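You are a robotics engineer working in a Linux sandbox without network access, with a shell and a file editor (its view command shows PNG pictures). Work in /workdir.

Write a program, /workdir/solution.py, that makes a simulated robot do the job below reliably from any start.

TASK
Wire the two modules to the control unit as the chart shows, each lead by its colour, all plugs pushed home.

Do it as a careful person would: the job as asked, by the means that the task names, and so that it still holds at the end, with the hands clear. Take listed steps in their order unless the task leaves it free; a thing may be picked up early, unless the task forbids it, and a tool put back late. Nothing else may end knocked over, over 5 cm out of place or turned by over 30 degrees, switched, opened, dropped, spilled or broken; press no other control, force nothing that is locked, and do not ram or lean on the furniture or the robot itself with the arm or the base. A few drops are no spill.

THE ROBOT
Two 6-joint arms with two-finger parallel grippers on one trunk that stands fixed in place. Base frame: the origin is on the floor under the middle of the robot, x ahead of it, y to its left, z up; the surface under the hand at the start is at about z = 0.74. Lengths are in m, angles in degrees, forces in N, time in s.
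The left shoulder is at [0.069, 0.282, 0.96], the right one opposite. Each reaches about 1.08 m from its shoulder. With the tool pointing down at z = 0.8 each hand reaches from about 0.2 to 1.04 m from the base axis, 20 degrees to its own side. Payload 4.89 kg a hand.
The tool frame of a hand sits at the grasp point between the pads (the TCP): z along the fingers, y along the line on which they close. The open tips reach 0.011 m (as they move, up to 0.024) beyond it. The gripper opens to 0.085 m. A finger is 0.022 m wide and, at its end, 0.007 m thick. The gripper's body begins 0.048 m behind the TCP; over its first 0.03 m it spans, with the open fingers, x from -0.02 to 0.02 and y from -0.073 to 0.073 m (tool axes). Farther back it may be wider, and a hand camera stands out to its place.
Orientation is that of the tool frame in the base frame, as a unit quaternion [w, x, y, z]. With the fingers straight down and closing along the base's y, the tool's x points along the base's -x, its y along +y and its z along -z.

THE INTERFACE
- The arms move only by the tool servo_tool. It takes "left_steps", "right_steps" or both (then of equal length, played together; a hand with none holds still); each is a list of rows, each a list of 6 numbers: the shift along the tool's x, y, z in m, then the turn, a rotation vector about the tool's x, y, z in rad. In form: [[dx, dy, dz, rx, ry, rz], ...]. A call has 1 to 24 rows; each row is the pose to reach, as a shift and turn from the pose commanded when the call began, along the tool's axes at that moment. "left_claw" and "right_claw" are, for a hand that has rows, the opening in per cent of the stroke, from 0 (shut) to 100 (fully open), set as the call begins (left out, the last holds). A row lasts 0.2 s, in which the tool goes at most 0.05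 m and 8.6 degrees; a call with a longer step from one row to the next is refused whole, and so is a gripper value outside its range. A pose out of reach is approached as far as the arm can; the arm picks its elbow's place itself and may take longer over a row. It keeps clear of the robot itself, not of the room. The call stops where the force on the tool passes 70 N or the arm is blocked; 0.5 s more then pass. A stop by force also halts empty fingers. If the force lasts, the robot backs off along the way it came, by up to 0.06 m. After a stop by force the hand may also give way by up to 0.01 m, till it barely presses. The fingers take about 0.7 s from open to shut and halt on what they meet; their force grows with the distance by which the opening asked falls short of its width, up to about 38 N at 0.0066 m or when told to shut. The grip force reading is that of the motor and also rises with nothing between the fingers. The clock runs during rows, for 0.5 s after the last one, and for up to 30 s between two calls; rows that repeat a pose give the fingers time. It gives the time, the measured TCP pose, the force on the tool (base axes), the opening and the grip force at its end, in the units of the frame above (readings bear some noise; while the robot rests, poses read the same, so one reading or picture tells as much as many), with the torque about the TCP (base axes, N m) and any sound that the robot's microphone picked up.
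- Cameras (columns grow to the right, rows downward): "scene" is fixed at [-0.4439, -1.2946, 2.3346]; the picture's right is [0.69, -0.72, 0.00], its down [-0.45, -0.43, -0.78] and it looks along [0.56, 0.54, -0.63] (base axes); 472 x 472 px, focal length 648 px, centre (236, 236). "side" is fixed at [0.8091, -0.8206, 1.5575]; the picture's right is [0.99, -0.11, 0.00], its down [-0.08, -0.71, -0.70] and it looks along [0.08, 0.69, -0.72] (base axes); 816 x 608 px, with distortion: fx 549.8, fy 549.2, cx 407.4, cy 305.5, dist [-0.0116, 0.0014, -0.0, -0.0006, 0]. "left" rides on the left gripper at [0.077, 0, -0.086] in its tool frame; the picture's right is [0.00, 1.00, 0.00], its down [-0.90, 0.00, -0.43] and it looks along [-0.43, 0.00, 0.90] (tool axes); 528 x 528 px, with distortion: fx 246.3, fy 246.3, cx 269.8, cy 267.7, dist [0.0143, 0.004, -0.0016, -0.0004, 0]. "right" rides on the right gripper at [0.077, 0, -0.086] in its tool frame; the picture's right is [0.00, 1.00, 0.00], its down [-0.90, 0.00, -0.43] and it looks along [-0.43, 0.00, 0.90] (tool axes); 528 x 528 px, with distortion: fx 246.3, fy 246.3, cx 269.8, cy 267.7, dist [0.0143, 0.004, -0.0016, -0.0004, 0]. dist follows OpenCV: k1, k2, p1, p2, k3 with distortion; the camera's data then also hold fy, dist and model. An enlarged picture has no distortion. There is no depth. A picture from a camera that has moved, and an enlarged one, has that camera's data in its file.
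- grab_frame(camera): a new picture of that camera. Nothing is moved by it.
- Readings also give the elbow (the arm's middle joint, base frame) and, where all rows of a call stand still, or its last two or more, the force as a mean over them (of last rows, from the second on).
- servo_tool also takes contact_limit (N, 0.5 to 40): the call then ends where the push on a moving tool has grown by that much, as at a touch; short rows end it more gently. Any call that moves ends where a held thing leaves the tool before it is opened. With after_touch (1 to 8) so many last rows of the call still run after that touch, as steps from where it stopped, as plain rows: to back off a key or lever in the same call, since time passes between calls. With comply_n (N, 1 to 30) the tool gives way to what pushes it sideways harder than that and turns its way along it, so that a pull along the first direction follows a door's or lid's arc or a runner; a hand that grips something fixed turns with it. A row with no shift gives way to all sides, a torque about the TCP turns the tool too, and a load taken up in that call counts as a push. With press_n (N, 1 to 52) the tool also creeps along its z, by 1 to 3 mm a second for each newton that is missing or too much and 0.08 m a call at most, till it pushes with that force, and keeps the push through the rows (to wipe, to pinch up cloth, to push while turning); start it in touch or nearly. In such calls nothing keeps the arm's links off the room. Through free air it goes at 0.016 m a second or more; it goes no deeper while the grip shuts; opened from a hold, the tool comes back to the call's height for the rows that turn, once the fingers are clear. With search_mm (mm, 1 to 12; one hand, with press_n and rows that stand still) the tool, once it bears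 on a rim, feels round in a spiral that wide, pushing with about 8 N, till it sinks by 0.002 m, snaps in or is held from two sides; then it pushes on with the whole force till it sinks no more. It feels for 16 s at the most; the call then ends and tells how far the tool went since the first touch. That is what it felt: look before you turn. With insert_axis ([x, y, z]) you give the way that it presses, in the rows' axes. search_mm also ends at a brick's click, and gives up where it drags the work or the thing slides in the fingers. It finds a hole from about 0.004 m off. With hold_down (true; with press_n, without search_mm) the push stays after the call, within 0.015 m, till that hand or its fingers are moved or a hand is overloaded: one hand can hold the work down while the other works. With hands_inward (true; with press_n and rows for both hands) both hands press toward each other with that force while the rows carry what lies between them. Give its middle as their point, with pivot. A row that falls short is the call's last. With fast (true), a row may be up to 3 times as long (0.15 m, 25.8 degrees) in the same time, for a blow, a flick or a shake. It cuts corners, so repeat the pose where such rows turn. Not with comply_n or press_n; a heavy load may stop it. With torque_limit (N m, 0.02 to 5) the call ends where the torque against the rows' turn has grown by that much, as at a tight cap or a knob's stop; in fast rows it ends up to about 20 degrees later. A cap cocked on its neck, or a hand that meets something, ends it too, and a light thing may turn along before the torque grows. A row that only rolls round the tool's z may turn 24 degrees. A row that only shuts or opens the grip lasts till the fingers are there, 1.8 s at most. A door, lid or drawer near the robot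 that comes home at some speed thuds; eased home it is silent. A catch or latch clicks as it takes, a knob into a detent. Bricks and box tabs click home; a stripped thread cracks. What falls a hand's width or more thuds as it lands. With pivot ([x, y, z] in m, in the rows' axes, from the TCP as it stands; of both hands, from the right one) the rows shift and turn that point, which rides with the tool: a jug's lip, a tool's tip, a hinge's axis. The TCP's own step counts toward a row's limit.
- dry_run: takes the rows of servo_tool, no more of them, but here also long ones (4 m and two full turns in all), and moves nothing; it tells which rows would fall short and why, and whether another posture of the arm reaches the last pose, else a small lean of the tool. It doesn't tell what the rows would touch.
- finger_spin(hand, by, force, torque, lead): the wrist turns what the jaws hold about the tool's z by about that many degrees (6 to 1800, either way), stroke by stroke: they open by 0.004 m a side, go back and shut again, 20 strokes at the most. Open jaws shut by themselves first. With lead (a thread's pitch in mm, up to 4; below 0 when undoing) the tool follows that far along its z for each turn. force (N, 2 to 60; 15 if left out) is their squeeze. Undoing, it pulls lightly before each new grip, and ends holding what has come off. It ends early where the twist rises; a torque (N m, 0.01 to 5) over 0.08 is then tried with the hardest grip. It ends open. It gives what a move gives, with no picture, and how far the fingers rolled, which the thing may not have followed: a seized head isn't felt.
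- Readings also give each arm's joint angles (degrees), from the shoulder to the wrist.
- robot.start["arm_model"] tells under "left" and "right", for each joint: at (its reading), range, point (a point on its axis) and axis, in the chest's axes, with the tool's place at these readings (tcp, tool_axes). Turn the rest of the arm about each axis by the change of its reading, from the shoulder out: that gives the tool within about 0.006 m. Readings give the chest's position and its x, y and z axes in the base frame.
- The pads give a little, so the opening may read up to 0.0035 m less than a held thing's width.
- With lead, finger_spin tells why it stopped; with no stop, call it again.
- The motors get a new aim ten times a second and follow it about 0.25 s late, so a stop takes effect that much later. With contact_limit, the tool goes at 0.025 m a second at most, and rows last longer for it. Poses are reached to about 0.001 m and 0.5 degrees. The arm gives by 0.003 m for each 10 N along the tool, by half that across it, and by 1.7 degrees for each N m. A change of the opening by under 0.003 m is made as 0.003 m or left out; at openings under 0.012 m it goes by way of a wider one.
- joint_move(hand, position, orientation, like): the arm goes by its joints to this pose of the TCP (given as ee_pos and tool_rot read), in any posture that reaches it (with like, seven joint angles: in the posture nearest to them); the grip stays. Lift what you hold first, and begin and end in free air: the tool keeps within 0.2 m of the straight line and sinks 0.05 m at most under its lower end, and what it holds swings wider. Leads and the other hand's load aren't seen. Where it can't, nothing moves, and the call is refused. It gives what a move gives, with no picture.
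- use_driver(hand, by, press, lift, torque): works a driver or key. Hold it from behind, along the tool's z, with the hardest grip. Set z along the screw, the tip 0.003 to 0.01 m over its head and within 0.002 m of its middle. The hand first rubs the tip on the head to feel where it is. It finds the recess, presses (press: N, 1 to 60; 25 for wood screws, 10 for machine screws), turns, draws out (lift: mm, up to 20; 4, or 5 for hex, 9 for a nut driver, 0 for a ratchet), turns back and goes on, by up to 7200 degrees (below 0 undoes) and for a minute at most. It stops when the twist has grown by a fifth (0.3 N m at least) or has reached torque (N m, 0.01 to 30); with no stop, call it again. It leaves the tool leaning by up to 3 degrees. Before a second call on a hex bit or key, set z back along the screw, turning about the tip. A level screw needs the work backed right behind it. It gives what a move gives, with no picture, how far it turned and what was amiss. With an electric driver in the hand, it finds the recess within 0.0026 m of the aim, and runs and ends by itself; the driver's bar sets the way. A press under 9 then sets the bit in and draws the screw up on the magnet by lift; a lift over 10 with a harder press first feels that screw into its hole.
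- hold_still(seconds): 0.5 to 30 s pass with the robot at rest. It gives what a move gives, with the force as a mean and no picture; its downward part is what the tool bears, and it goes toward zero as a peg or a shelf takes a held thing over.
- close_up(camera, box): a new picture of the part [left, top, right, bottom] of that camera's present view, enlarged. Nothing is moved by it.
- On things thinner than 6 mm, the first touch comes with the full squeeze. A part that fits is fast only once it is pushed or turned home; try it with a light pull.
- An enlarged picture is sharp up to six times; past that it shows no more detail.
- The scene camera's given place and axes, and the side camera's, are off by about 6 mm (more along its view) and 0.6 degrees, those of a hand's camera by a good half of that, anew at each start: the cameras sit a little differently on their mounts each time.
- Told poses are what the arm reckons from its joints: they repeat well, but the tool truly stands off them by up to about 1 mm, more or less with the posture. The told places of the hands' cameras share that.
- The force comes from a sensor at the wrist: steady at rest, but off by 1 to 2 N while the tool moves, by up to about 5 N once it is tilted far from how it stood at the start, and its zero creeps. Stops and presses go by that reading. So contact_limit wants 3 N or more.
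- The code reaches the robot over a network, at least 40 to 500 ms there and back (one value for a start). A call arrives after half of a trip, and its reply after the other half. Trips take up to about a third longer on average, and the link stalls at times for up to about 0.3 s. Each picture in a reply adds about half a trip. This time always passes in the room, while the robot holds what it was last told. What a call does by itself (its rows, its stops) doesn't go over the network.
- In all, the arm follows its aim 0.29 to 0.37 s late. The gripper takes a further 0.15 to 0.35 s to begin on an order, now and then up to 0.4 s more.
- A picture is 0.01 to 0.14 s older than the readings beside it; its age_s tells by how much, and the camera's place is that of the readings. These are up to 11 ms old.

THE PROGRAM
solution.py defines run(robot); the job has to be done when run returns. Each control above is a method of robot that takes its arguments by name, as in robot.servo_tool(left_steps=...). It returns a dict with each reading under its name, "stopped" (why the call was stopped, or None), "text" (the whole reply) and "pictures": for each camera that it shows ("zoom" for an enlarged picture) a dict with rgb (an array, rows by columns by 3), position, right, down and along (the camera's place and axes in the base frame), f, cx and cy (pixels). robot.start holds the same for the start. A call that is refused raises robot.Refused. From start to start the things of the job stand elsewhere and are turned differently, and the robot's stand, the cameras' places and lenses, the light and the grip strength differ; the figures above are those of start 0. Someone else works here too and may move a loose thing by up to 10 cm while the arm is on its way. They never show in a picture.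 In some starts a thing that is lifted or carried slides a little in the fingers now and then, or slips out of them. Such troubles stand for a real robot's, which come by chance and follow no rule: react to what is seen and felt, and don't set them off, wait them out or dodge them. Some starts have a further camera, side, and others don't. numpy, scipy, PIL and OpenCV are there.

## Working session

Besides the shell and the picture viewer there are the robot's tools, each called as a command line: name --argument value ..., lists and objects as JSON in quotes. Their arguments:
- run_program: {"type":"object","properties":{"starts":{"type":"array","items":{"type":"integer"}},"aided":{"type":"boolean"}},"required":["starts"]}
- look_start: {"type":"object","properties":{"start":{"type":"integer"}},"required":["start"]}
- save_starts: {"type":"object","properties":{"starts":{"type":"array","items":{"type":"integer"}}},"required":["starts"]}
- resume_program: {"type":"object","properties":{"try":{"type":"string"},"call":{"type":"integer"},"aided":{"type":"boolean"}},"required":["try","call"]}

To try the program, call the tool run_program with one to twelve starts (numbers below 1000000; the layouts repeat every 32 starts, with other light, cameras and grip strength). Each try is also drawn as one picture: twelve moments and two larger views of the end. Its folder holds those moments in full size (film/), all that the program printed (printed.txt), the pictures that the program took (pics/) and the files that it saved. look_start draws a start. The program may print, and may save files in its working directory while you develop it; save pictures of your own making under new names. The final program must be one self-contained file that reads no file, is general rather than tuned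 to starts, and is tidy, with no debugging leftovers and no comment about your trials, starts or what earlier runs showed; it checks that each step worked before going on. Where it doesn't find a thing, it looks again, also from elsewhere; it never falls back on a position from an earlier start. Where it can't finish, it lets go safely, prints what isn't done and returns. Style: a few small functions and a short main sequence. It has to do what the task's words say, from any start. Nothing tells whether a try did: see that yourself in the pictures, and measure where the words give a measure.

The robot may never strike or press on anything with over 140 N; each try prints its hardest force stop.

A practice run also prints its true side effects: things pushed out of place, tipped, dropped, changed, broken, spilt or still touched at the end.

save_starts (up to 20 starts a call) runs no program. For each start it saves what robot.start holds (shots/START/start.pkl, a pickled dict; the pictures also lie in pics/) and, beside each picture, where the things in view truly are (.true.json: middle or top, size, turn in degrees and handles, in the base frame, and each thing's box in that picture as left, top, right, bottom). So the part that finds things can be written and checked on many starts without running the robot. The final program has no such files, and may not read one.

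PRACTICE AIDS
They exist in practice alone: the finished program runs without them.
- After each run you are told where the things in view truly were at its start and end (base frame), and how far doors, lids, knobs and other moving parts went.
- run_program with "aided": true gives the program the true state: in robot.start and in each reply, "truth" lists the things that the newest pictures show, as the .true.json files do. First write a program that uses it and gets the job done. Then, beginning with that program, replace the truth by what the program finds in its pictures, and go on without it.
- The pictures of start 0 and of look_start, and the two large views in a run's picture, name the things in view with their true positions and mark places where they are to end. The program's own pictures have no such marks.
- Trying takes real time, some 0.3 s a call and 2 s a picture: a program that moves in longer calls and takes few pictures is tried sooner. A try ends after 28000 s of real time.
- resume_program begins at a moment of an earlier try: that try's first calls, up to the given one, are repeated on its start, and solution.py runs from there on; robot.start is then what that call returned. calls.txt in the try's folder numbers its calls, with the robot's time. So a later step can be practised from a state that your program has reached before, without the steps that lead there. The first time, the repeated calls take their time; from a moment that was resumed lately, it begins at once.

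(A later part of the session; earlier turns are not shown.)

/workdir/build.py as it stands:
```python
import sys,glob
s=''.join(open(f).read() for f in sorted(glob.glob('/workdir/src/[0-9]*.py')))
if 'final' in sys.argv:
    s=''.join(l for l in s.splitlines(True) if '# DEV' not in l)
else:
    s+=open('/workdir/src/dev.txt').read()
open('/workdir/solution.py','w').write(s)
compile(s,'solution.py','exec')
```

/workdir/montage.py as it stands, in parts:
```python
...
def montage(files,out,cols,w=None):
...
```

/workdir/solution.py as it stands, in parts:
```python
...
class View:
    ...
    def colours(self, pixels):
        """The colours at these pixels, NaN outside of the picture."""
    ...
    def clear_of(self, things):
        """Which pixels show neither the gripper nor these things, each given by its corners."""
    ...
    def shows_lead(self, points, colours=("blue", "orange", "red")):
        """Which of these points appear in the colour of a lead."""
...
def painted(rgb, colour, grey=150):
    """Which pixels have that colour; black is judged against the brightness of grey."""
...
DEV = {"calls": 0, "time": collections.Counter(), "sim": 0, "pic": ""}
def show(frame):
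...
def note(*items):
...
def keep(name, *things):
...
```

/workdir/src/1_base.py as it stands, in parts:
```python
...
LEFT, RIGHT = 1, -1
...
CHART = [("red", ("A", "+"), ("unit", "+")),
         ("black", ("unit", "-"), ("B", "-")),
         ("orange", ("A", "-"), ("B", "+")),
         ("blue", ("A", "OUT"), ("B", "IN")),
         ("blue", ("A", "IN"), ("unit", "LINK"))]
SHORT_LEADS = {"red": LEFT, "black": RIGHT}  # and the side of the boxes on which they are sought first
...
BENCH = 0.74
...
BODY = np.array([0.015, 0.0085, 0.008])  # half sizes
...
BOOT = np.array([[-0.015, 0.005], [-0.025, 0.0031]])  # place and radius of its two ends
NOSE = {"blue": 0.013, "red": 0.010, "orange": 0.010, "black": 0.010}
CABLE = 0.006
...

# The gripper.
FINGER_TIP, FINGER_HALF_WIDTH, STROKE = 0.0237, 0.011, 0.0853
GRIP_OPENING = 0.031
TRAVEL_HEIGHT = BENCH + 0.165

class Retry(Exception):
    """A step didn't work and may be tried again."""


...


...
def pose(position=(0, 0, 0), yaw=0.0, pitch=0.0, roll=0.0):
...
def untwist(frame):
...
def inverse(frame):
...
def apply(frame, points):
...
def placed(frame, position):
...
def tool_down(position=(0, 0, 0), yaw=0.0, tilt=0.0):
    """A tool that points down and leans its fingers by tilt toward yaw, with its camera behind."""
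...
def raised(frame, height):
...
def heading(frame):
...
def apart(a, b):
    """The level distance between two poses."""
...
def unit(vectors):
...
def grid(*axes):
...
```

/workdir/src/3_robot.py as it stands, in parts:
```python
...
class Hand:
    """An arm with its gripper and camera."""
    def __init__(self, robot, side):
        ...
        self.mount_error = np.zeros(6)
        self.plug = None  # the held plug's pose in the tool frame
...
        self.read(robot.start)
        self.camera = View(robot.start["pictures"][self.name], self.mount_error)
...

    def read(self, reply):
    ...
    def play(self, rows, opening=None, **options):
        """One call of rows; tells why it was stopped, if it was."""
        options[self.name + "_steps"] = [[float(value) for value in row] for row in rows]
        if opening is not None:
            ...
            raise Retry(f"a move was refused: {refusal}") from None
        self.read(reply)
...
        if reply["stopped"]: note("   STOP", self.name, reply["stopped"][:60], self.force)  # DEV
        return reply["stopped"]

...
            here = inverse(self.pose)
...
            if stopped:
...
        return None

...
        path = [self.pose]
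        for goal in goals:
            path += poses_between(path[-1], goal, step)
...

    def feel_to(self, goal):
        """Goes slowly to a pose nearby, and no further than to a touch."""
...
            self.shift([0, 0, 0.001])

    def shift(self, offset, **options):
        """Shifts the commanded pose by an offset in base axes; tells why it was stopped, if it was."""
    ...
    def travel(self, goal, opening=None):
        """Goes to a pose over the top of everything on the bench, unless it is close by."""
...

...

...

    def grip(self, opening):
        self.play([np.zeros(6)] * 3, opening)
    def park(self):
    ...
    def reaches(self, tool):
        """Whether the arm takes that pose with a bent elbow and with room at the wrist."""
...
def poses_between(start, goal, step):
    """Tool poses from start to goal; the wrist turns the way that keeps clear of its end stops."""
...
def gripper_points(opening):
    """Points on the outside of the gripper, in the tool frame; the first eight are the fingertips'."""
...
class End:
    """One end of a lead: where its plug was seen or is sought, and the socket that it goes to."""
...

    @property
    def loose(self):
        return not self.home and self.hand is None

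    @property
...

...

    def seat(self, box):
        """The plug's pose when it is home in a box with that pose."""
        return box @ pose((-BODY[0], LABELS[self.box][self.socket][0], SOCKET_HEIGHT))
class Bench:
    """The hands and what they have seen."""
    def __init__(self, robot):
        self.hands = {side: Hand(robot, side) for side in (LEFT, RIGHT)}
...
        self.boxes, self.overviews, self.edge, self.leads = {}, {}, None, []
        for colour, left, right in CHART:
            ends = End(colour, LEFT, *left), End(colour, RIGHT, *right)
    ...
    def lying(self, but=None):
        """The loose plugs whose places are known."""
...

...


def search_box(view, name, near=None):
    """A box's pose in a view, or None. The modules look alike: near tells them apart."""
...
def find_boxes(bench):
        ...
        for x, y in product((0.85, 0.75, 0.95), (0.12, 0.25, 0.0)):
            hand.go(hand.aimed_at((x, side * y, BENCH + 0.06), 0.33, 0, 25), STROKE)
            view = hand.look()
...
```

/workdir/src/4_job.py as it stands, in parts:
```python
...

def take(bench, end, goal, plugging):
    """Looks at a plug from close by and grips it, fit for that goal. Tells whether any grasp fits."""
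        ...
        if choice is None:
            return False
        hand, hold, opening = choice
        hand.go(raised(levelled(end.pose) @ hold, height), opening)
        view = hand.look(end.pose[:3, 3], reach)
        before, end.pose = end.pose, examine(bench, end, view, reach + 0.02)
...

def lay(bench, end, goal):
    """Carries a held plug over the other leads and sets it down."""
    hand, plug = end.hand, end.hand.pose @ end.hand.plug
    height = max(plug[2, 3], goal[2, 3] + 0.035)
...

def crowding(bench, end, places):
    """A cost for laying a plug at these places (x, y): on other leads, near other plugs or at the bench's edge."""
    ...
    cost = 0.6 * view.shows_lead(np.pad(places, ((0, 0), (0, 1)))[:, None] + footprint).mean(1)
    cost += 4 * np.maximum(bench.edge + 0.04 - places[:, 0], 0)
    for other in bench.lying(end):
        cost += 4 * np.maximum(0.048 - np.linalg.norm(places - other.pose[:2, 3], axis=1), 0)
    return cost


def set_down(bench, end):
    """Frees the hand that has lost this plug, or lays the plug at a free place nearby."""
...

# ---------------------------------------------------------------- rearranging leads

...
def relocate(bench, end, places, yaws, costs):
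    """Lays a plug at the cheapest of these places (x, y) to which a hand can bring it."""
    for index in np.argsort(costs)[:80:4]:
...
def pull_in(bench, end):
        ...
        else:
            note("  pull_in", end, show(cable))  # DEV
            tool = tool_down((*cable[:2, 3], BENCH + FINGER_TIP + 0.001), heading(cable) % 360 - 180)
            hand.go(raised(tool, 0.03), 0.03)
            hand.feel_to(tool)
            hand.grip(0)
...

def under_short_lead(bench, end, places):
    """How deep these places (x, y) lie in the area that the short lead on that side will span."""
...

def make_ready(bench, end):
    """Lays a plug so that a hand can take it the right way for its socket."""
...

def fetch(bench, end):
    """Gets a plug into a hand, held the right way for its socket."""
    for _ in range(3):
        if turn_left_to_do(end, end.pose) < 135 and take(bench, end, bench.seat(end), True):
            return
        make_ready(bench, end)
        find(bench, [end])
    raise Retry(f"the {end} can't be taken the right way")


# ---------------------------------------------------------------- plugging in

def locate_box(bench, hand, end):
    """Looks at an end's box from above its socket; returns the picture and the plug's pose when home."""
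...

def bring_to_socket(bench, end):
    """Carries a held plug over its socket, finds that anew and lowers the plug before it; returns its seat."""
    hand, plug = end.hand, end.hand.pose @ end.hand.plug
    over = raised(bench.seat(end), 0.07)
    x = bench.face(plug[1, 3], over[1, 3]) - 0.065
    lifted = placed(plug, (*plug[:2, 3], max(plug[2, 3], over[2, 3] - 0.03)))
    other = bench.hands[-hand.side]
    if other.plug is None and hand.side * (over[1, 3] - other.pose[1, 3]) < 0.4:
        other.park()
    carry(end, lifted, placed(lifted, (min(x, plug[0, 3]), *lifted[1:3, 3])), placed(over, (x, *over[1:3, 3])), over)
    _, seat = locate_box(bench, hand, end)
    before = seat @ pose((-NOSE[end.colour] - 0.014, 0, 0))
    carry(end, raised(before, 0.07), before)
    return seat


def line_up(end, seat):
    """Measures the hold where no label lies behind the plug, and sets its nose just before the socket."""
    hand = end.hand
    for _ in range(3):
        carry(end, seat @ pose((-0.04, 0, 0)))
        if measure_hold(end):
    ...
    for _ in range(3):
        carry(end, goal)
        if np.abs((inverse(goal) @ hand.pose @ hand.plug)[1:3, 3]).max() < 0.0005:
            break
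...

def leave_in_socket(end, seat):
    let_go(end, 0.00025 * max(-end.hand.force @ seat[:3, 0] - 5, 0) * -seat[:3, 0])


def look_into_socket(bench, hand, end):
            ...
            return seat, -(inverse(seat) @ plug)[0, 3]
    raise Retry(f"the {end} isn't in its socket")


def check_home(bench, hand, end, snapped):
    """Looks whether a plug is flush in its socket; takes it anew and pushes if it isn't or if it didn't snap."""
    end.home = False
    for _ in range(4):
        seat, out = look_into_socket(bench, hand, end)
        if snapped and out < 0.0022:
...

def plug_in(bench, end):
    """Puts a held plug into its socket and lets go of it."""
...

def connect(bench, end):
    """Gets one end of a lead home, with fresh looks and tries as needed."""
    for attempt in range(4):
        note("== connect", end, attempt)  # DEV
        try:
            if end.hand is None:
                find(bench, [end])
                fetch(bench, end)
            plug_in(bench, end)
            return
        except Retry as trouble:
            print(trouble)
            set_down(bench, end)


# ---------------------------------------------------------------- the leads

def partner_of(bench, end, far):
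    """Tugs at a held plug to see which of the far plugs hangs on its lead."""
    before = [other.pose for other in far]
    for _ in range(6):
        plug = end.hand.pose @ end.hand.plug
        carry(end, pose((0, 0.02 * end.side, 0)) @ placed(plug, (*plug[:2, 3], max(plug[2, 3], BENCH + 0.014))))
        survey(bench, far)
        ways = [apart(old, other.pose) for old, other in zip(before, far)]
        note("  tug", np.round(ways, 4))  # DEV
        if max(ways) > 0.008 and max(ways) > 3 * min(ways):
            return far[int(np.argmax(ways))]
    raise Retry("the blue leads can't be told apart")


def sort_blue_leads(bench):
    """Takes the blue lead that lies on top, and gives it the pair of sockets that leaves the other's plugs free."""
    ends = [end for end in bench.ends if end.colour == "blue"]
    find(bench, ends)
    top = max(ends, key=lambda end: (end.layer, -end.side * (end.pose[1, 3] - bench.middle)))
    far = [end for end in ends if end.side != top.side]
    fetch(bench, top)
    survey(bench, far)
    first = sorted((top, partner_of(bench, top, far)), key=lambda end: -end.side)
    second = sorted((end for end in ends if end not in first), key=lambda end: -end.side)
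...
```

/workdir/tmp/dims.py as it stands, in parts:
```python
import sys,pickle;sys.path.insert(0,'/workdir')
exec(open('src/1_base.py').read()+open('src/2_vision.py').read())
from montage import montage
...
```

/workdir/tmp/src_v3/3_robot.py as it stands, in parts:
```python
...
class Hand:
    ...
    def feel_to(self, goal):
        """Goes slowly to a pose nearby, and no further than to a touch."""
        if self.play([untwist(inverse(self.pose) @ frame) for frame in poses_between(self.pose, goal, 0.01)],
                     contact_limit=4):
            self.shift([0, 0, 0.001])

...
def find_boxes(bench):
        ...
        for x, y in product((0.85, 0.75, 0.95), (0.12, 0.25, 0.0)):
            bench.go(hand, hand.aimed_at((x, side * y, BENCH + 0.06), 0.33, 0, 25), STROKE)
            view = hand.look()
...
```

View /workdir/tmp/m.png

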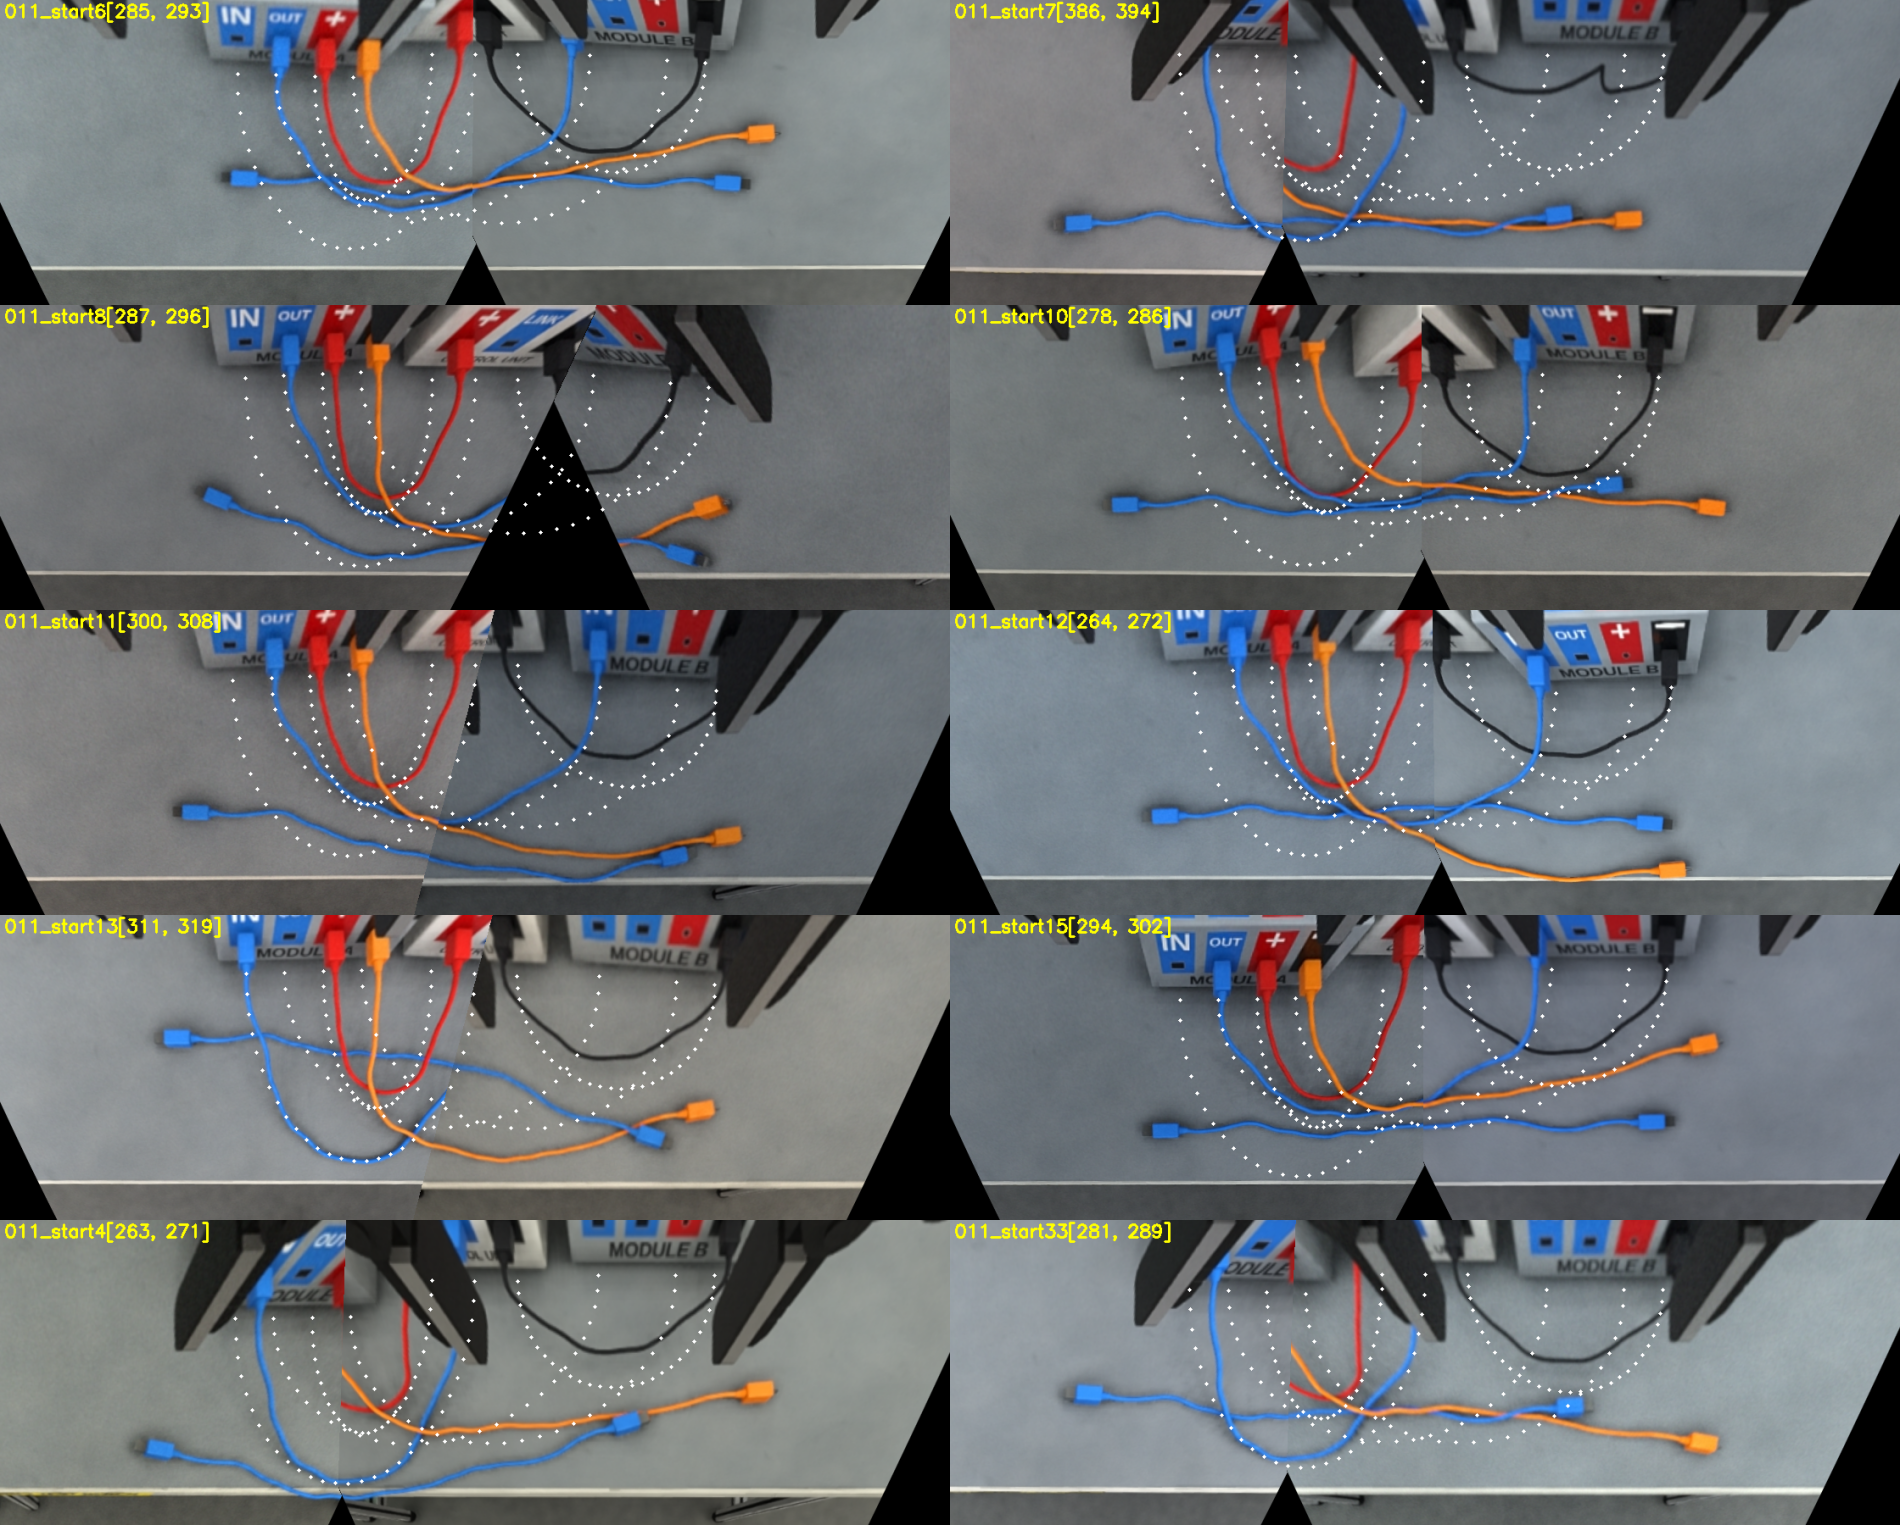

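```bash
cd /workdir && rm -rf tmp/src_v3 && cp -r src tmp/src_v3 && python3 - <<'E'
import re
def sub(path, old, new, count=1):
    s=open(path).read()
    assert s.count(old)>=1, (path, old[:60])
    assert count!=1 or s.count(old)==1, (path, 'many', old[:60])
    open(path,'w').write(s.replace(old,new))

b='src/1_base.py'
sub(b,'''CABLE = 0.006
''','''CABLE = 0.006
LENGTH = {"blue": 0.572, "orange": 0.572, "red": 0.35, "black": 0.35}  # from plug to plug
''')
sub(b,'''    """A step didn't work and may be tried again."""
''','''    """A step didn't work and may be tried again."""


class Caught(Retry):
    """A hand met resistance on its way and has gone back."""
''')

r='src/3_robot.py'
sub(r,'''        self.plug = None  # the held plug's pose in the tool frame
''','''        self.plug = None  # the held plug's pose in the tool frame
        self.other = None
''')
sub(r,'''        self.read(reply)
        if reply["stopped"]''','''        self.read(reply)
        self.other.read(reply)
        if reply["stopped"]''')
s=open(r).read()
i,j=s.index('    def move(self'),s.index('    def feel_to')
s=s[:i]+'''    def follow(self, path, opening=None, **options):
        """Plays a path of tool poses; tells why it was stopped, if it was."""
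        for first in range(0, len(path), 24):
            here = inverse(self.pose)
            stopped = self.play([untwist(here @ frame) for frame in path[first:first + 24]], opening, **options)
            if stopped:
                return stopped
        return None

    def move(self, *goals, opening=None, step=0.045, **options):
        """Goes through these tool poses in free air, and back again if something holds the hand."""
        path = [self.pose]
        for goal in goals:
            path += poses_between(path[-1], goal, step)
        stopped = self.follow(path[1:], opening, **options)
        if "force" in (stopped or "") or np.linalg.norm(self.force) > 15:
            reached = int(np.argmin([np.linalg.norm(frame - self.pose) for frame in path]))
            note("   CAUGHT", self.name, self.force, reached, len(path))  # DEV
            self.follow(path[reached::-1])
            raise Caught(f"the {self.name} hand was caught on its way")
        if stopped or np.linalg.norm(self.pose[:3, 3] - path[-1][:3, 3]) > 0.008:
            raise Retry(stopped or f"the {self.name} arm fell short of its goal")

'''+s[j:]
s=s.replace('''        if self.play([untwist(inverse(self.pose) @ frame) for frame in poses_between(self.pose, goal, 0.01)],
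                     contact_limit=4):
''','''        if self.follow(poses_between(self.pose, goal, 0.01), contact_limit=4):
''')
s=s.replace('''        self.boxes, self.overviews, self.edge, self.leads = {}, {}, None, []
''','''        self.hands[LEFT].other, self.hands[RIGHT].other = self.hands[RIGHT], self.hands[LEFT]
        self.boxes, self.overviews, self.edge, self.leads = {}, {}, None, []
''')
s=s.replace('''    def seat(self, box):
        """The plug's pose when it is home in a box with that pose."""''','''    @property
    def held(self):
        """The plug's pose in the fingers of its hand."""
        return self.hand.pose @ self.hand.plug

    def swap(self, twin):
        """Exchanges the plugs that are meant by two ends."""
        self.pose, self.layer, twin.pose, twin.layer = twin.pose, twin.layer, self.pose, self.layer

    def seat(self, box):
        """The plug's pose when it is home in a box with that pose."""''')
i,j=s.index('    def go(self'),s.index('def search_box')
s=s[:i]+'''    def outside_bow(self, lead, places):
        """How far these places (x, y) lie outside the bow that a lead makes between its sockets."""
        left, right = (self.seat(end)[:2, 3] for end in lead)
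        middle, half = (left + right) / 2, (left - right) / 2
        depth = np.sqrt(max(2 * (LENGTH[lead[0].colour] / np.pi) ** 2 - half @ half, 1e-4))
        angles = np.linspace(0, np.pi, 60)[:, None]
        bow = middle + np.cos(angles) * half - np.sin(angles) * [depth, 0]
        inside = np.hypot(np.minimum(places[:, 0] - middle[0], 0) / depth, (places[:, 1] - middle[1]) / half[1]) < 1
        return np.linalg.norm(places[:, None] - bow, axis=-1).min(1) * np.where(inside, -1, 1)


'''+s[j:]
# Bench.go becomes Hand.go
s=s.replace('''    def grip(self, opening):''','''    def go(self, goal, opening=None):
        """Travels to a pose after the other hand has made room."""
        self.make_room(goal)
        self.travel(goal, opening)

    def make_room(self, goal):
        if self.other.plug is None and self.side * (goal[1, 3] - self.other.pose[1, 3]) < 0.45:
            self.other.park()

    def grip(self, opening):''')
s=s.replace('bench.go(hand, ','hand.go(')
open(r,'w').write(s)
s=open('src/4_job.py').read().replace('bench.go(hand, ','hand.go(')
open('src/4_job.py','w').write(s)
E
grep -n "hand.pose @ .*hand.plug\|hand.pose @ end.hand.plug" src/4_job.py | cut -c1-140
```

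```text
77:    expected = hand.pose @ hand.plug
127:    end.pose, end.hand, hand.plug = hand.pose @ hand.plug, None, None
142:    hand, plug = end.hand, end.hand.pose @ end.hand.plug
166:    plug = hand.pose @ hand.plug
321:    hand, plug = end.hand, end.hand.pose @ end.hand.plug
345:        if np.abs((inverse(goal) @ hand.pose @ hand.plug)[1:3, 3]).max() < 0.0005:
358:        return (inverse(seat) @ hand.pose @ hand.plug)[0, 3]
364:        note("    push", round(-past() * 1000, 1), np.round(force, 1), np.round(hand.moment - zero_moment + np.cross(hand.pose[:3, 3] - 
442:        plug = end.hand.pose @ end.hand.plug
478:    plug = left.hand.pose @ left.hand.plug
```

```bash
cd /workdir && python3 - <<'E'
p='src/4_job.py'
s=open(p).read()
def cut(a,b,new):
    global s
    i=s.index(a); j=s.index(b,i) if b else len(s)
    s=s[:i]+new+s[j:]
def sub(old,new):
    global s
    assert s.count(old)==1,(s.count(old),old[:70])
    s=s.replace(old,new)

s=s.replace('end.hand.pose @ end.hand.plug','end.held')
sub('''    expected = hand.pose @ hand.plug
''','''    expected = end.held
''')
sub('inverse(goal) @ hand.pose @ hand.plug','inverse(goal) @ end.held')
sub('inverse(seat) @ hand.pose @ hand.plug','inverse(seat) @ end.held')

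cut('def take(bench','def lay(bench','''def draw(bench, cable, *offsets):
    """Pinches a lead at that pose on it, draws it through these offsets and lets go."""
    hands = sorted(bench.hands.values(), key=lambda hand: -hand.side * (cable[1, 3] - bench.middle))
    for hand, yaw in product(hands, (0, 180)):
        tool = tool_down((*cable[:2, 3], BENCH + FINGER_TIP + 0.001), heading(cable) + yaw)
        if hand.plug is None and hand.reaches(tool) and bench.gap(apply(tool, gripper_points(0.026))) > 0.004:
            hand.go(raised(tool, 0.04), 0.026)
            hand.feel_to(tool)
            hand.grip(0)
            note("  pinched", hand.width, show(inverse(tool) @ hand.pose))  # DEV
            try:
                hand.move(*[pose(offset) @ hand.pose for offset in offsets], contact_limit=GUARD)
            finally:
                hand.grip(0.026)
                hand.move(raised(hand.pose, 0.07), contact_limit=GUARD)
            return True
    return False


def cables_round(bench, end, view):
    """Where other leads show round a lying plug: places (x, y) in its frame, by colour."""
    plug, boxes = levelled(end.pose), [bench.corners(name, 0.002) for name in bench.boxes]
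    places = grid(np.arange(-0.07, 0.05, 0.001), np.arange(-0.035, 0.035, 0.001), [BODY[2]])
    pixels = view.pixels(apply(plug, places))
    seen, (u, v) = view.colours(pixels), np.clip(pixels, 0, len(view.rgb) - 1).astype(int).T
    body = grid((-0.018, 0.018), (-0.011, 0.011), (-0.01, 0.01))
    tail = np.r_[grid([-0.015], (-0.008, 0.008), (-0.008, 0.008)), grid([-0.1], (-0.05, 0.05), [-0.005])]
    own = [apply(plug, body), apply(plug, tail)]
    return {colour: places[painted(seen, colour, 0.75 * np.nanmedian(seen)) &
                           (view.clear_of(boxes + own * (colour == end.colour))[v, u] > 0), :2] for colour in NOSE}


def uncover(bench, end, view):
    """Draws a plug out from under another lead, or away from a fixed one. Tells whether it did."""
    cables, plug = cables_round(bench, end, view), levelled(end.pose)
    fixed = {left.colour for left, right in bench.leads if left.home and right.home}
    between_fingers = [(np.abs(places) < ((0.018, 0.016) if colour in fixed else (0.013, 0.006))).all(1).sum()
                       for colour, places in cables.items()]
    if max(between_fingers): note("  cables", dict(zip(cables, between_fingers)))  # DEV
    if max(between_fingers) < 20:
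        return False
    places = np.concatenate(list(cables.values()))
    x = max((0.017, -0.026, -0.042), key=lambda x: min(np.abs(places - (x, 0)).max(1).min(), 0.018))
    offset = 0.045 * np.sign(x) * unit(plug[:3, 0] * [1, 1, 0])
    note("  uncover", end, x)  # DEV
    if not draw(bench, plug @ pose((x, 0, 0)), offset + [0, 0, 0.002]):
        return False
    end.pose = pose(offset) @ plug
    return True


def lowest_grip(view, plug, tool):
    """A tool pose, raised as far as the fingertips need to stay above the bench and any lead beside the plug."""
    beside = apply(placed(plug, (*plug[:2, 3], BENCH + CABLE / 2)),
                   grid(np.linspace(-0.014, 0.014, 8), np.r_[-0.024:-0.0135:0.002, 0.014:0.0245:0.002], [0]))
    floor = BENCH + 0.001 + CABLE * (view.shows_lead(beside).sum() > 2)
    return raised(tool, max(0, floor - apply(tool, gripper_points(2 * BODY[1]))[:8, 2].min()))


def take(bench, end, goal, plugging):
    """Looks at a plug from above and from close by, and grips it fit for that goal. Tells whether any grasp fits."""
    close = False
    for look in range(7):
        choice = choose_grasp(bench, end, goal, plugging)
        if choice is None:
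            return False
        (hand, hold, opening), before = choice, end.pose
        hand.go(raised(levelled(before) @ hold, 0.035 if close else 0.09), opening)
        view = hand.look(before[:3, 3], 0.04 if close else 0.08)
        if not close: keep("far", view, end.colour, before, bench.boxes)  # DEV
        end.pose = examine(bench, end, view, 0.06 if close else 0.1)
        if close and apart(before, end.pose) < 0.004 and before[:3, 0] @ end.pose[:3, 0] > 0.9:
            plug = levelled(end.pose)
            close_on(end, hand, plug, lowest_grip(view, plug, plug @ hold))
            return True
        close = close or look > 2 or not uncover(bench, end, view)
    raise Retry(f"the views of the {end} don't agree")


def let_go(end, relief=(0, 0, 0)):
    """Opens the fingers, giving way by the relief, and lifts the hand off."""
    hand = end.hand
    end.pose, end.hand, hand.plug = end.held, None, None
    hand.shift(relief, opening=max(hand.width + 0.011, 0.028))
    hand.move(raised(hand.pose, 0.07), step=0.025)


def carry(end, *goals, guard=GUARD):
    """Moves a held plug through these poses, as long as the force on it stays under the guard."""
    hand = end.hand
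    if hand.width > 0.012:
        hand.move(*[goal @ inverse(hand.plug) for goal in goals], step=0.025, contact_limit=guard)
    if hand.width < 0.012:
        raise Retry(f"the {end} slipped out")


''')
sub('''    cost += 4 * np.maximum(bench.edge + 0.04 - places[:, 0], 0)
    for other in bench.lying(end):
        cost += 4 * np.maximum(0.048 - np.linalg.norm(places - other.pose[:2, 3], axis=1), 0)
    return cost
''','''    return cost + 4 * np.maximum(bench.edge + 0.045 - places[:, 0], 0) + nearness(bench, end, places)
''')
sub('''def crowding(bench''','''def nearness(bench, end, places):
    """A cost for a plug at these places (x, y) that grows as other plugs leave the fingers no room."""
    return sum(4 * np.maximum(0.056 - np.linalg.norm(places - other.pose[:2, 3], axis=1), 0)
               for other in bench.lying(end))


def crowding(bench''')
cut('def set_down(bench','# ---------------------------------------------------------------- rearranging','''def lay_nearby(bench, end):
    plug = end.held
    x = min(plug[0, 3], bench.face(plug[1, 3] - 0.05, plug[1, 3] + 0.05) - 0.075)
    places = [x, plug[1, 3]] + grid(np.arange(-0.1, 0.011, 0.005), np.arange(-0.06, 0.061, 0.01))
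    costs = 0.5 * np.linalg.norm(places - plug[:2, 3], axis=1) + crowding(bench, end, places)
    if plug[2, 3] > BENCH + 0.025:
        carry(end, placed(plug, (x, *plug[1:3, 3])), guard=40)
    lay(bench, end, placed(plug, (*places[costs.argmin()], BENCH + BODY[2])))


def set_down(bench, end):
    """Empties the hand that took this plug: lays it at a free place, or else just lets go."""
    for step in (lay_nearby, lambda _, end: let_go(end)):
        try:
            if end.hand is not None:
                step(bench, end)
        except Retry as trouble:
            print(trouble)


def persist(step, bench, *ends, tries=4):
    """Tries a step on these ends till it works, setting them down after each failure; tells whether it did."""
    for attempt in range(tries):
        note("==", step.__name__, *ends[:1], attempt)  # DEV
        try:
            step(bench, *ends)
            return True
        except Retry as trouble:
            print(trouble)
            for end in ends:
                set_down(bench, end)
    return False


''')
cut('''            note("  pull_in"''','''    return False


def find(''','''            note("  pull_in", end, show(cable))  # DEV
            end.pose = cable
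            return draw(bench, cable, (0, 0, 0.08), (0.09, 0.04 * end.side, 0.08), (0.14, 0.04 * end.side, 0.005))
''')
cut('def under_short_lead','def make_ready','''def hindrance(bench, places):
    """How much a plug at these places (x, y) would lie under the bows to come or under the sockets."""
    red, black, _, blue, _ = (np.maximum(0.05 - bench.outside_bow(lead, places), 0) for lead in bench.leads)
    faces = np.where(places[:, 1] > bench.middle, bench.face(bench.middle, 1), bench.face(-1, bench.middle))
    sockets = np.minimum(places[:, 0] - faces + 0.09, 0.38 - np.abs(places[:, 1] - bench.middle))
    return red + black + 0.3 * np.minimum(blue, 0.05) + np.maximum(sockets, 0)


def clearing_places(bench, end):
    """Places (x, y) for a long lead's plug, with its yaw, where the far plug would be drawn to, and a cost."""
    here, far = end.pose[:2, 3], end.other.pose[:2, 3]
    places = here + grid(np.arange(-0.22, 0.02, 0.005), end.side * np.arange(-0.04, 0.25, 0.01))
    drawn = np.maximum(np.linalg.norm(places - far, axis=1) - LENGTH[end.colour], 0)
    trailing = far + drawn[:, None] * unit(here - far)
    behind = here + 0.58 * (far - here)
    costs = 3 * (hindrance(bench, places) + hindrance(bench, trailing)) + crowding(bench, end, places)
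    costs += 0.25 * np.linalg.norm(places - here, axis=1) + 0.3 * drawn + 0.5 * nearness(bench, end.other, trailing)
    for other in bench.lying(end):
        costs += 4 * np.maximum(0.035 - segment_distance(other.pose[:2, 3], places, behind), 0)
    return places, np.degrees(np.arctan2(*(places - behind).T[::-1])), trailing, costs


def move_out(bench, end):
    """Lays a long lead's plug clear of the bows to come, so that its own lead covers no other plug."""
    find(bench, [end])
    places, yaws, trailing, costs = clearing_places(bench, end)
    chosen = relocate(bench, end, places, yaws, costs)
    end.other.pose = placed(end.other.pose, (*trailing[chosen], BENCH + BODY[2]))
    survey(bench, [end, end.other])


def pair_blue_plugs(bench):
    """Pairs the blue plugs so that those of a lead lie in line and its length apart."""
    def misfit(left, right):
        askew = abs((inverse(left.pose) @ right.pose)[1, 3]) + abs((inverse(right.pose) @ left.pose)[1, 3])
        return abs(apart(left.pose, right.pose) - LENGTH["blue"]) + 0.1 * askew

    (a, b), (c, d) = bench.leads[3:]
    note("pairing", round(misfit(a, d) + misfit(c, b), 3), round(misfit(a, b) + misfit(c, d), 3))  # DEV
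    if misfit(a, d) + misfit(c, b) < misfit(a, b) + misfit(c, d):
        b.swap(d)


def clear_front(bench):
    """Moves those plugs of the long leads that the short leads would cover, the foremost first."""
    ends = [end for end in bench.ends if end.colour not in SHORT_LEADS]
    moves = dict.fromkeys(ends, 0)
    survey(bench, ends)
    pair_blue_plugs(bench)
    while in_the_way := [end for end in ends if end.seen and moves[end] < 2 and
                         hindrance(bench, end.pose[None, :2, 3])[0] > 0.02 + 0.015 * moves[end]]:
        end = min(in_the_way, key=lambda end: end.pose[0, 3])
        moves[end] += 1
        persist(move_out, bench, end, tries=2)


''')
sub('''    """Lays a plug at the cheapest of these places (x, y) to which a hand can bring it."""''',
    '''    """Lays a plug at the cheapest of these places (x, y) to which a hand can bring it; returns its index."""''')
sub('''            lay(bench, end, goal)
            return
''','''            lay(bench, end, goal)
            return index
''')
cut('def bring_to_socket','def line_up','''def bring_to_socket(bench, end):
    """Carries a held plug over its socket, finds that anew and lowers the plug before it; returns its seat."""
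    plug, over = end.held, raised(bench.seat(end), 0.07)
    lifted = placed(plug, (*plug[:2, 3], max(plug[2, 3], over[2, 3] - 0.03)))
    face = bench.face(plug[1, 3], over[1, 3])

    def way(x, near):
        return lifted, placed(lifted, (min(x, plug[0, 3]), *lifted[1:3, 3])), placed(near, (x, *near[1:3, 3])), over

    end.hand.make_room(over)
    try:
        carry(end, *way(face - 0.065, over))
    except Caught:
        carry(end, *way(face - 0.24, raised(over, -0.04)))  # round the front of the bows
    _, seat = locate_box(bench, end.hand, end)
    before = seat @ pose((-NOSE[end.colour] - 0.014, 0, 0))
    carry(end, raised(before, 0.07), before)
    return seat


''')
sub('''        carry(end, seat @ pose((-0.04, 0, 0)))''','''        carry(end, seat @ pose((-0.04, 0, 0)), guard=None)''')
sub('''        carry(end, goal)
        if np.abs''','''        carry(end, goal, guard=None)
        if np.abs''')
sub('''def line_up(end, seat):
    """Measures the hold where no label lies behind the plug, and sets its nose just before the socket."""
    hand = end.hand
''','''def line_up(end, seat):
    """Measures the hold where no label lies behind the plug, and sets its nose just before the socket."""
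''')
sub('''def leave_in_socket(end, seat):
''','''def leave_in_socket(end, seat):
    end.home = True
''')
sub('''    raise Retry(f"the {end} isn't in its socket")
''','''    end.home = False
    raise Retry(f"the {end} isn't in its socket")
''')
cut('def check_home','def plug_in','''def check_home(bench, end, snapped=True):
    """Looks whether a plug is flush in its socket; takes it anew and pushes if it isn't or if it didn't snap."""
    hand = bench.hands[LEFT if bench.seat(end)[1, 3] > bench.middle + 0.02 else RIGHT]
    for _ in range(4):
        seat, out = look_into_socket(bench, hand, end)
        if snapped and out < 0.0022:
            return
        plug, end.home = seat @ pose((-out, 0, 0)), False
        hand.move(raised(plug @ grasp(0, 15), 0.025))
        close_on(end, hand, plug, plug @ grasp(0, 15))
        push(end, seat, 0.06)
        leave_in_socket(end, seat)
        snapped = True
    end.home = False
    raise Retry(f"the {end} doesn't go home")


''')
cut('def plug_in',None,'''def connect(bench, end):
    """Gets one end of a lead home."""
    if end.home:
        return check_home(bench, end)
    fetch(bench, end)
    seat = bring_to_socket(bench, end)
    for _ in range(3):
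        line_up(end, seat)
        past = push(end, seat, 0.004)
        if past is None or past > 0.0025 - NOSE[end.colour]:
            leave_in_socket(end, seat)
            return check_home(bench, end, past is None)
    raise Retry(f"the {end} doesn't enter its socket")


# ---------------------------------------------------------------- the leads

def choose_outer_plug(bench, first, second):
    find(bench, [first, second])
    if abs(first.pose[1, 3] - bench.middle) < abs(second.pose[1, 3] - bench.middle):
        first.swap(second)


def wire_short_lead(bench, lead):
    """Brings a short lead round from beside its module, outer plug first, with the other trailing."""
    first, second = sorted(lead, key=lambda end: end.box != "unit")
    persist(choose_outer_plug, bench, first, second, tries=1)
    if persist(connect, bench, first):
        second.pose = bench.seat(first) @ pose((-0.1, 0.15 * second.side, 0))
    persist(connect, bench, second)


def order_blue_leads(bench):
    """Settles which blue lead goes first and into which sockets: its bow is to leave the other's plugs free."""
    def rest(lead):
        return next(other for other in bench.leads[3:] if other is not lead)

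    def cost(lead, sockets):
        own, others = (np.array([end.pose[:2, 3] for end in ends]) for ends in (lead, rest(lead)))
        on_top = max(end.layer for end in lead) > max(end.layer for end in rest(lead))
        covering = np.clip(0.055 - bench.outside_bow(sockets, others), 0, 0.07).sum()
        return covering + 0.1 * (own - others)[:, 0].mean() - 0.015 * on_top

    lead, sockets = min(product(bench.leads[3:], repeat=2), key=lambda choice: cost(*choice))
    note("  blue order", *sockets, [round(cost(*c), 3) for c in product(bench.leads[3:], repeat=2)])  # DEV
    for end, twin in zip(lead, sockets):
        end.swap(twin)
    bench.leads[3:] = sockets, rest(sockets)


def hang_together(left, right):
    """Draws two held plugs gently apart and feels whether they are on one lead."""
    for end in (right, left):
        carry(end, raised(end.held, 0.02))
    hand, tail = left.hand, (BOOT[1, 0], 0, 0)
    way = apply(left.held, tail) - apply(right.held, tail)
    slack = LENGTH["blue"] + 2 * tail[0] - np.linalg.norm(way)
    if slack > 0.015:
        carry(left, pose((slack - 0.01) * unit(way)) @ left.held)
    before = hand.pose  # DEV
    taut = hand.follow(poses_between(hand.pose, pose(0.05 * unit(way)) @ hand.pose, 0.0025), contact_limit=4)
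    note("  taut", bool(taut), "slack", round(slack, 4), "went", round(apart(before, hand.pose), 4), hand.force, right.hand.force)  # DEV
    hand.shift(-0.015 * unit(way))
    if min(hand.width, right.hand.width) < 0.012:
        raise Retry("a blue plug slipped out")
    return bool(taut)


def take_both_ends(bench, left, right):
    """Takes both ends of a long lead, so that neither strays."""
    fetch(bench, left)
    fetch(bench, right)


def take_first_blue_lead(bench, *ends):
    find(bench, ends)
    order_blue_leads(bench)
    (left, right), (_, twin) = bench.leads[3:]
    take_both_ends(bench, left, right)
    if not hang_together(left, right):
        set_down(bench, right)
        right.swap(twin)
        raise Retry("the two blue plugs were of different leads")


def give_slack(bench, left):
    """Holds a lead's left plug where the right one reaches its socket with ease."""
    plug, y = left.held, bench.seat(left.other)[1, 3]
    x = min(plug[0, 3], bench.face(bench.middle, plug[1, 3]) - 0.1)
    carry(left, raised(plug, 0.03), pose((x, np.clip(plug[1, 3], y + 0.3, y + 0.38), BENCH + 0.06), 70))


def wire_held_lead(bench, left, right):
    if left.hand is not None:
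        persist(give_slack, bench, left, tries=1)
    persist(connect, bench, right)
    persist(connect, bench, left)


def wire_blue_leads(bench):
    if persist(take_first_blue_lead, bench, *bench.leads[3], *bench.leads[4]):
        wire_held_lead(bench, *bench.leads[3])
        persist(take_both_ends, bench, *bench.leads[4], tries=2)
        wire_held_lead(bench, *bench.leads[4])


def check_all(bench):
    """Looks at every plug once more, and connects again those that have come out."""
    for end in sorted(bench.ends, key=lambda end: -bench.seat(end)[1, 3]):
        if end.home or end.colour != "blue" or end.other.home:
            persist(connect, bench, end, tries=3)


def park(bench):
    for hand in bench.hands.values():
        hand.park()


def run(robot):
    bench = Bench(robot)
    red, black, (orange_left, orange_right) = bench.leads[:3]
    if persist(find_boxes, bench, tries=2):
        persist(clear_front, bench)
        wire_short_lead(bench, red)
        wire_short_lead(bench, black)
        persist(connect, bench, orange_left)
        wire_blue_leads(bench)
        persist(connect, bench, orange_right)
        check_all(bench)
    persist(park, bench)
    for end in bench.ends:
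        if not end.home:
            print(f"Not done: the {end} isn't home.")


''')
cut('def fetch(bench','# ---------------------------------------------------------------- plugging in','''def fetch(bench, end):
    """Gets a plug into a hand, held the right way for its socket."""
    for _ in range(4):
        if end.hand is not None:
            return
        find(bench, [end])
        if turn_left_to_do(end, end.pose) > 135 or not take(bench, end, bench.seat(end), True):
            make_ready(bench, end)
    if end.hand is None:
        raise Retry(f"the {end} can't be taken the right way")


''')
open(p,'w').write(s)

p='src/1_base.py'
s=open(p).read()
sub('''GRIP_OPENING = 0.031
''','''GUARD = 10  # the force at which a hand that carries a lead stops
''')
open(p,'w').write(s)
p='src/3_robot.py'
s=open(p).read()
sub('''        options[self.name + "_steps"] = [[''','''        options = {key: value for key, value in options.items() if value is not None}
        options[self.name + "_steps"] = [[''')
open(p,'w').write(s)
E
grep -n GRIP_OPENING src/*; python3 build.py && python3 -m pyflakes solution.py 2>/dev/null | head
```

```text
(no output)
```

```bash
cd /workdir && python3 - <<'E'
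p='src/4_job.py'
s=open(p).read()
s=s.replace("plug[1:3, 3])), guard=40)","plug[1:3, 3])), guard=None)")
s=s.replace('''        if end.home or end.colour != "blue" or end.other.home:
            persist(connect, bench, end, tries=3)
''','''        persist(connect, bench, end, tries=3)
''')
open(p,'w').write(s)
E
python3 build.py; cat > tmp/plan.py <<'E'
import sys;sys.path.insert(0,'/workdir');sys.path.insert(0,'/workdir/tmp')
from top import *
ims=[]
for run in sys.argv[1:]:
    log,m,boxes,view=load(run)
    first=int(re.search(r'#(\d+) survey',log)[1]); ns=[n for n in m if 20<n<=first and 'zoom' not in m[n]]
    y0=boxes['unit'][1,3]; views=[view(n) for n in ns]
    im=top(views,y0)
    bench=Bench.__new__(Bench); bench.boxes=boxes; bench.edge=0.598; bench.leads=[]
    bench.overviews={LEFT:max(views,key=lambda v:v.pose[1,3]),RIGHT:min(views,key=lambda v:v.pose[1,3])}
    for colour,l,r in CHART:
        e=End(colour,LEFT,*l),End(colour,RIGHT,*r); e[0].other,e[1].other=e[1],e[0]; bench.leads.append(e)
    bench.ends=[e for l in bench.leads for e in l]
    l=[l for l in log.split('\n') if ' survey ' in l][0]
    for c in NOSE:
        seg=re.search(c+r': \[(.*?\))\]',l)
        if not seg: continue
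        P=[[float(x) for x in re.split(r'[ |]',v)] for v in re.findall(r'\(\[([^\]]*)\]',seg[1])]
        ends=sorted([e for e in bench.ends if e.colour==c],key=lambda e:-e.side)
        P=sorted(P[:len(ends)],key=lambda p:-p[1])
        for e,p in zip(ends,P): e.pose=pose(np.array(p[:3])/1000,p[3]); e.seen=True
    pair_blue_plugs(bench)
    px=lambda p:(int((y0+0.56-p[1])*1000),int((0.92-p[0])*1000))
    g=grid(np.arange(0.6,0.9,0.004),y0+np.arange(-0.5,0.5,0.004)); h=hindrance(bench,g)
    for p in g[np.abs(h-0.02)<0.002]: cv2.circle(im,px(p),1,(255,255,255),-1)
    ends=bench.ends[4:]; moves=dict.fromkeys(ends,0); k=0
    while way:=[e for e in ends if moves[e]<2 and hindrance(bench,e.pose[None,:2,3])[0]>0.02+0.015*moves[e]]:
        e=min(way,key=lambda e:e.pose[0,3]); moves[e]+=1; k+=1
        places,yaws,trailing,costs=clearing_places(bench,e); i=costs.argmin()
        cv2.arrowedLine(im,px(e.pose[:2,3]),px(places[i]),(0,255,0),2); cv2.arrowedLine(im,px(e.other.pose[:2,3]),px(trailing[i]),(255,0,255),2)
        cv2.putText(im,'%d:%.2f'%(k,costs[i]),px(places[i]+[-0.03,0.02]),0,0.6,(0,0,0),2)
        e.pose=pose((*places[i],0.748),yaws[i]); e.other.pose=placed(e.other.pose,(*trailing[i],0.748))
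    for a,b in bench.leads[2:]: cv2.line(im,px(a.pose[:2,3]),px(b.pose[:2,3]),(0,100,255) if a.colour=='orange' else (120,0,0),1)
    cv2.putText(im,run[5:],(5,20),0,0.7,(0,255,255),2); ims.append(im)
montage(ims,'tmp/m.png',2,950)
E
python3 tmp/plan.py runs/010_start{0,1,2,3,4,5} runs/011_start{6,7} | tr '\n' ' '; cp tmp/m.png tmp/m1.png; python3 tmp/plan.py runs/011_start{8,9,10,11,12,13,14,15} | tr '\n' ' '
```

```text
#0 pairing 0.108 0.016 #0 pairing 0.076 0.011 #0 pairing 0.214 0.011 #0 pairing 0.303 0.007 #0 pairing 0.073 0.008 #0 pairing 0.266 0.003 #0 pairing 0.262 0.016 #0 pairing 0.431 0.015 #0 pairing 0.232 0.006 #0 pairing 0.416 0.008 #0 pairing 0.055 0.005 #0 pairing 0.166 0.005 #0 pairing 0.247 0.033 #0 pairing 0.211 0.01 #0 pairing 0.12 0.007 #0 pairing 0.158 0.005 
```

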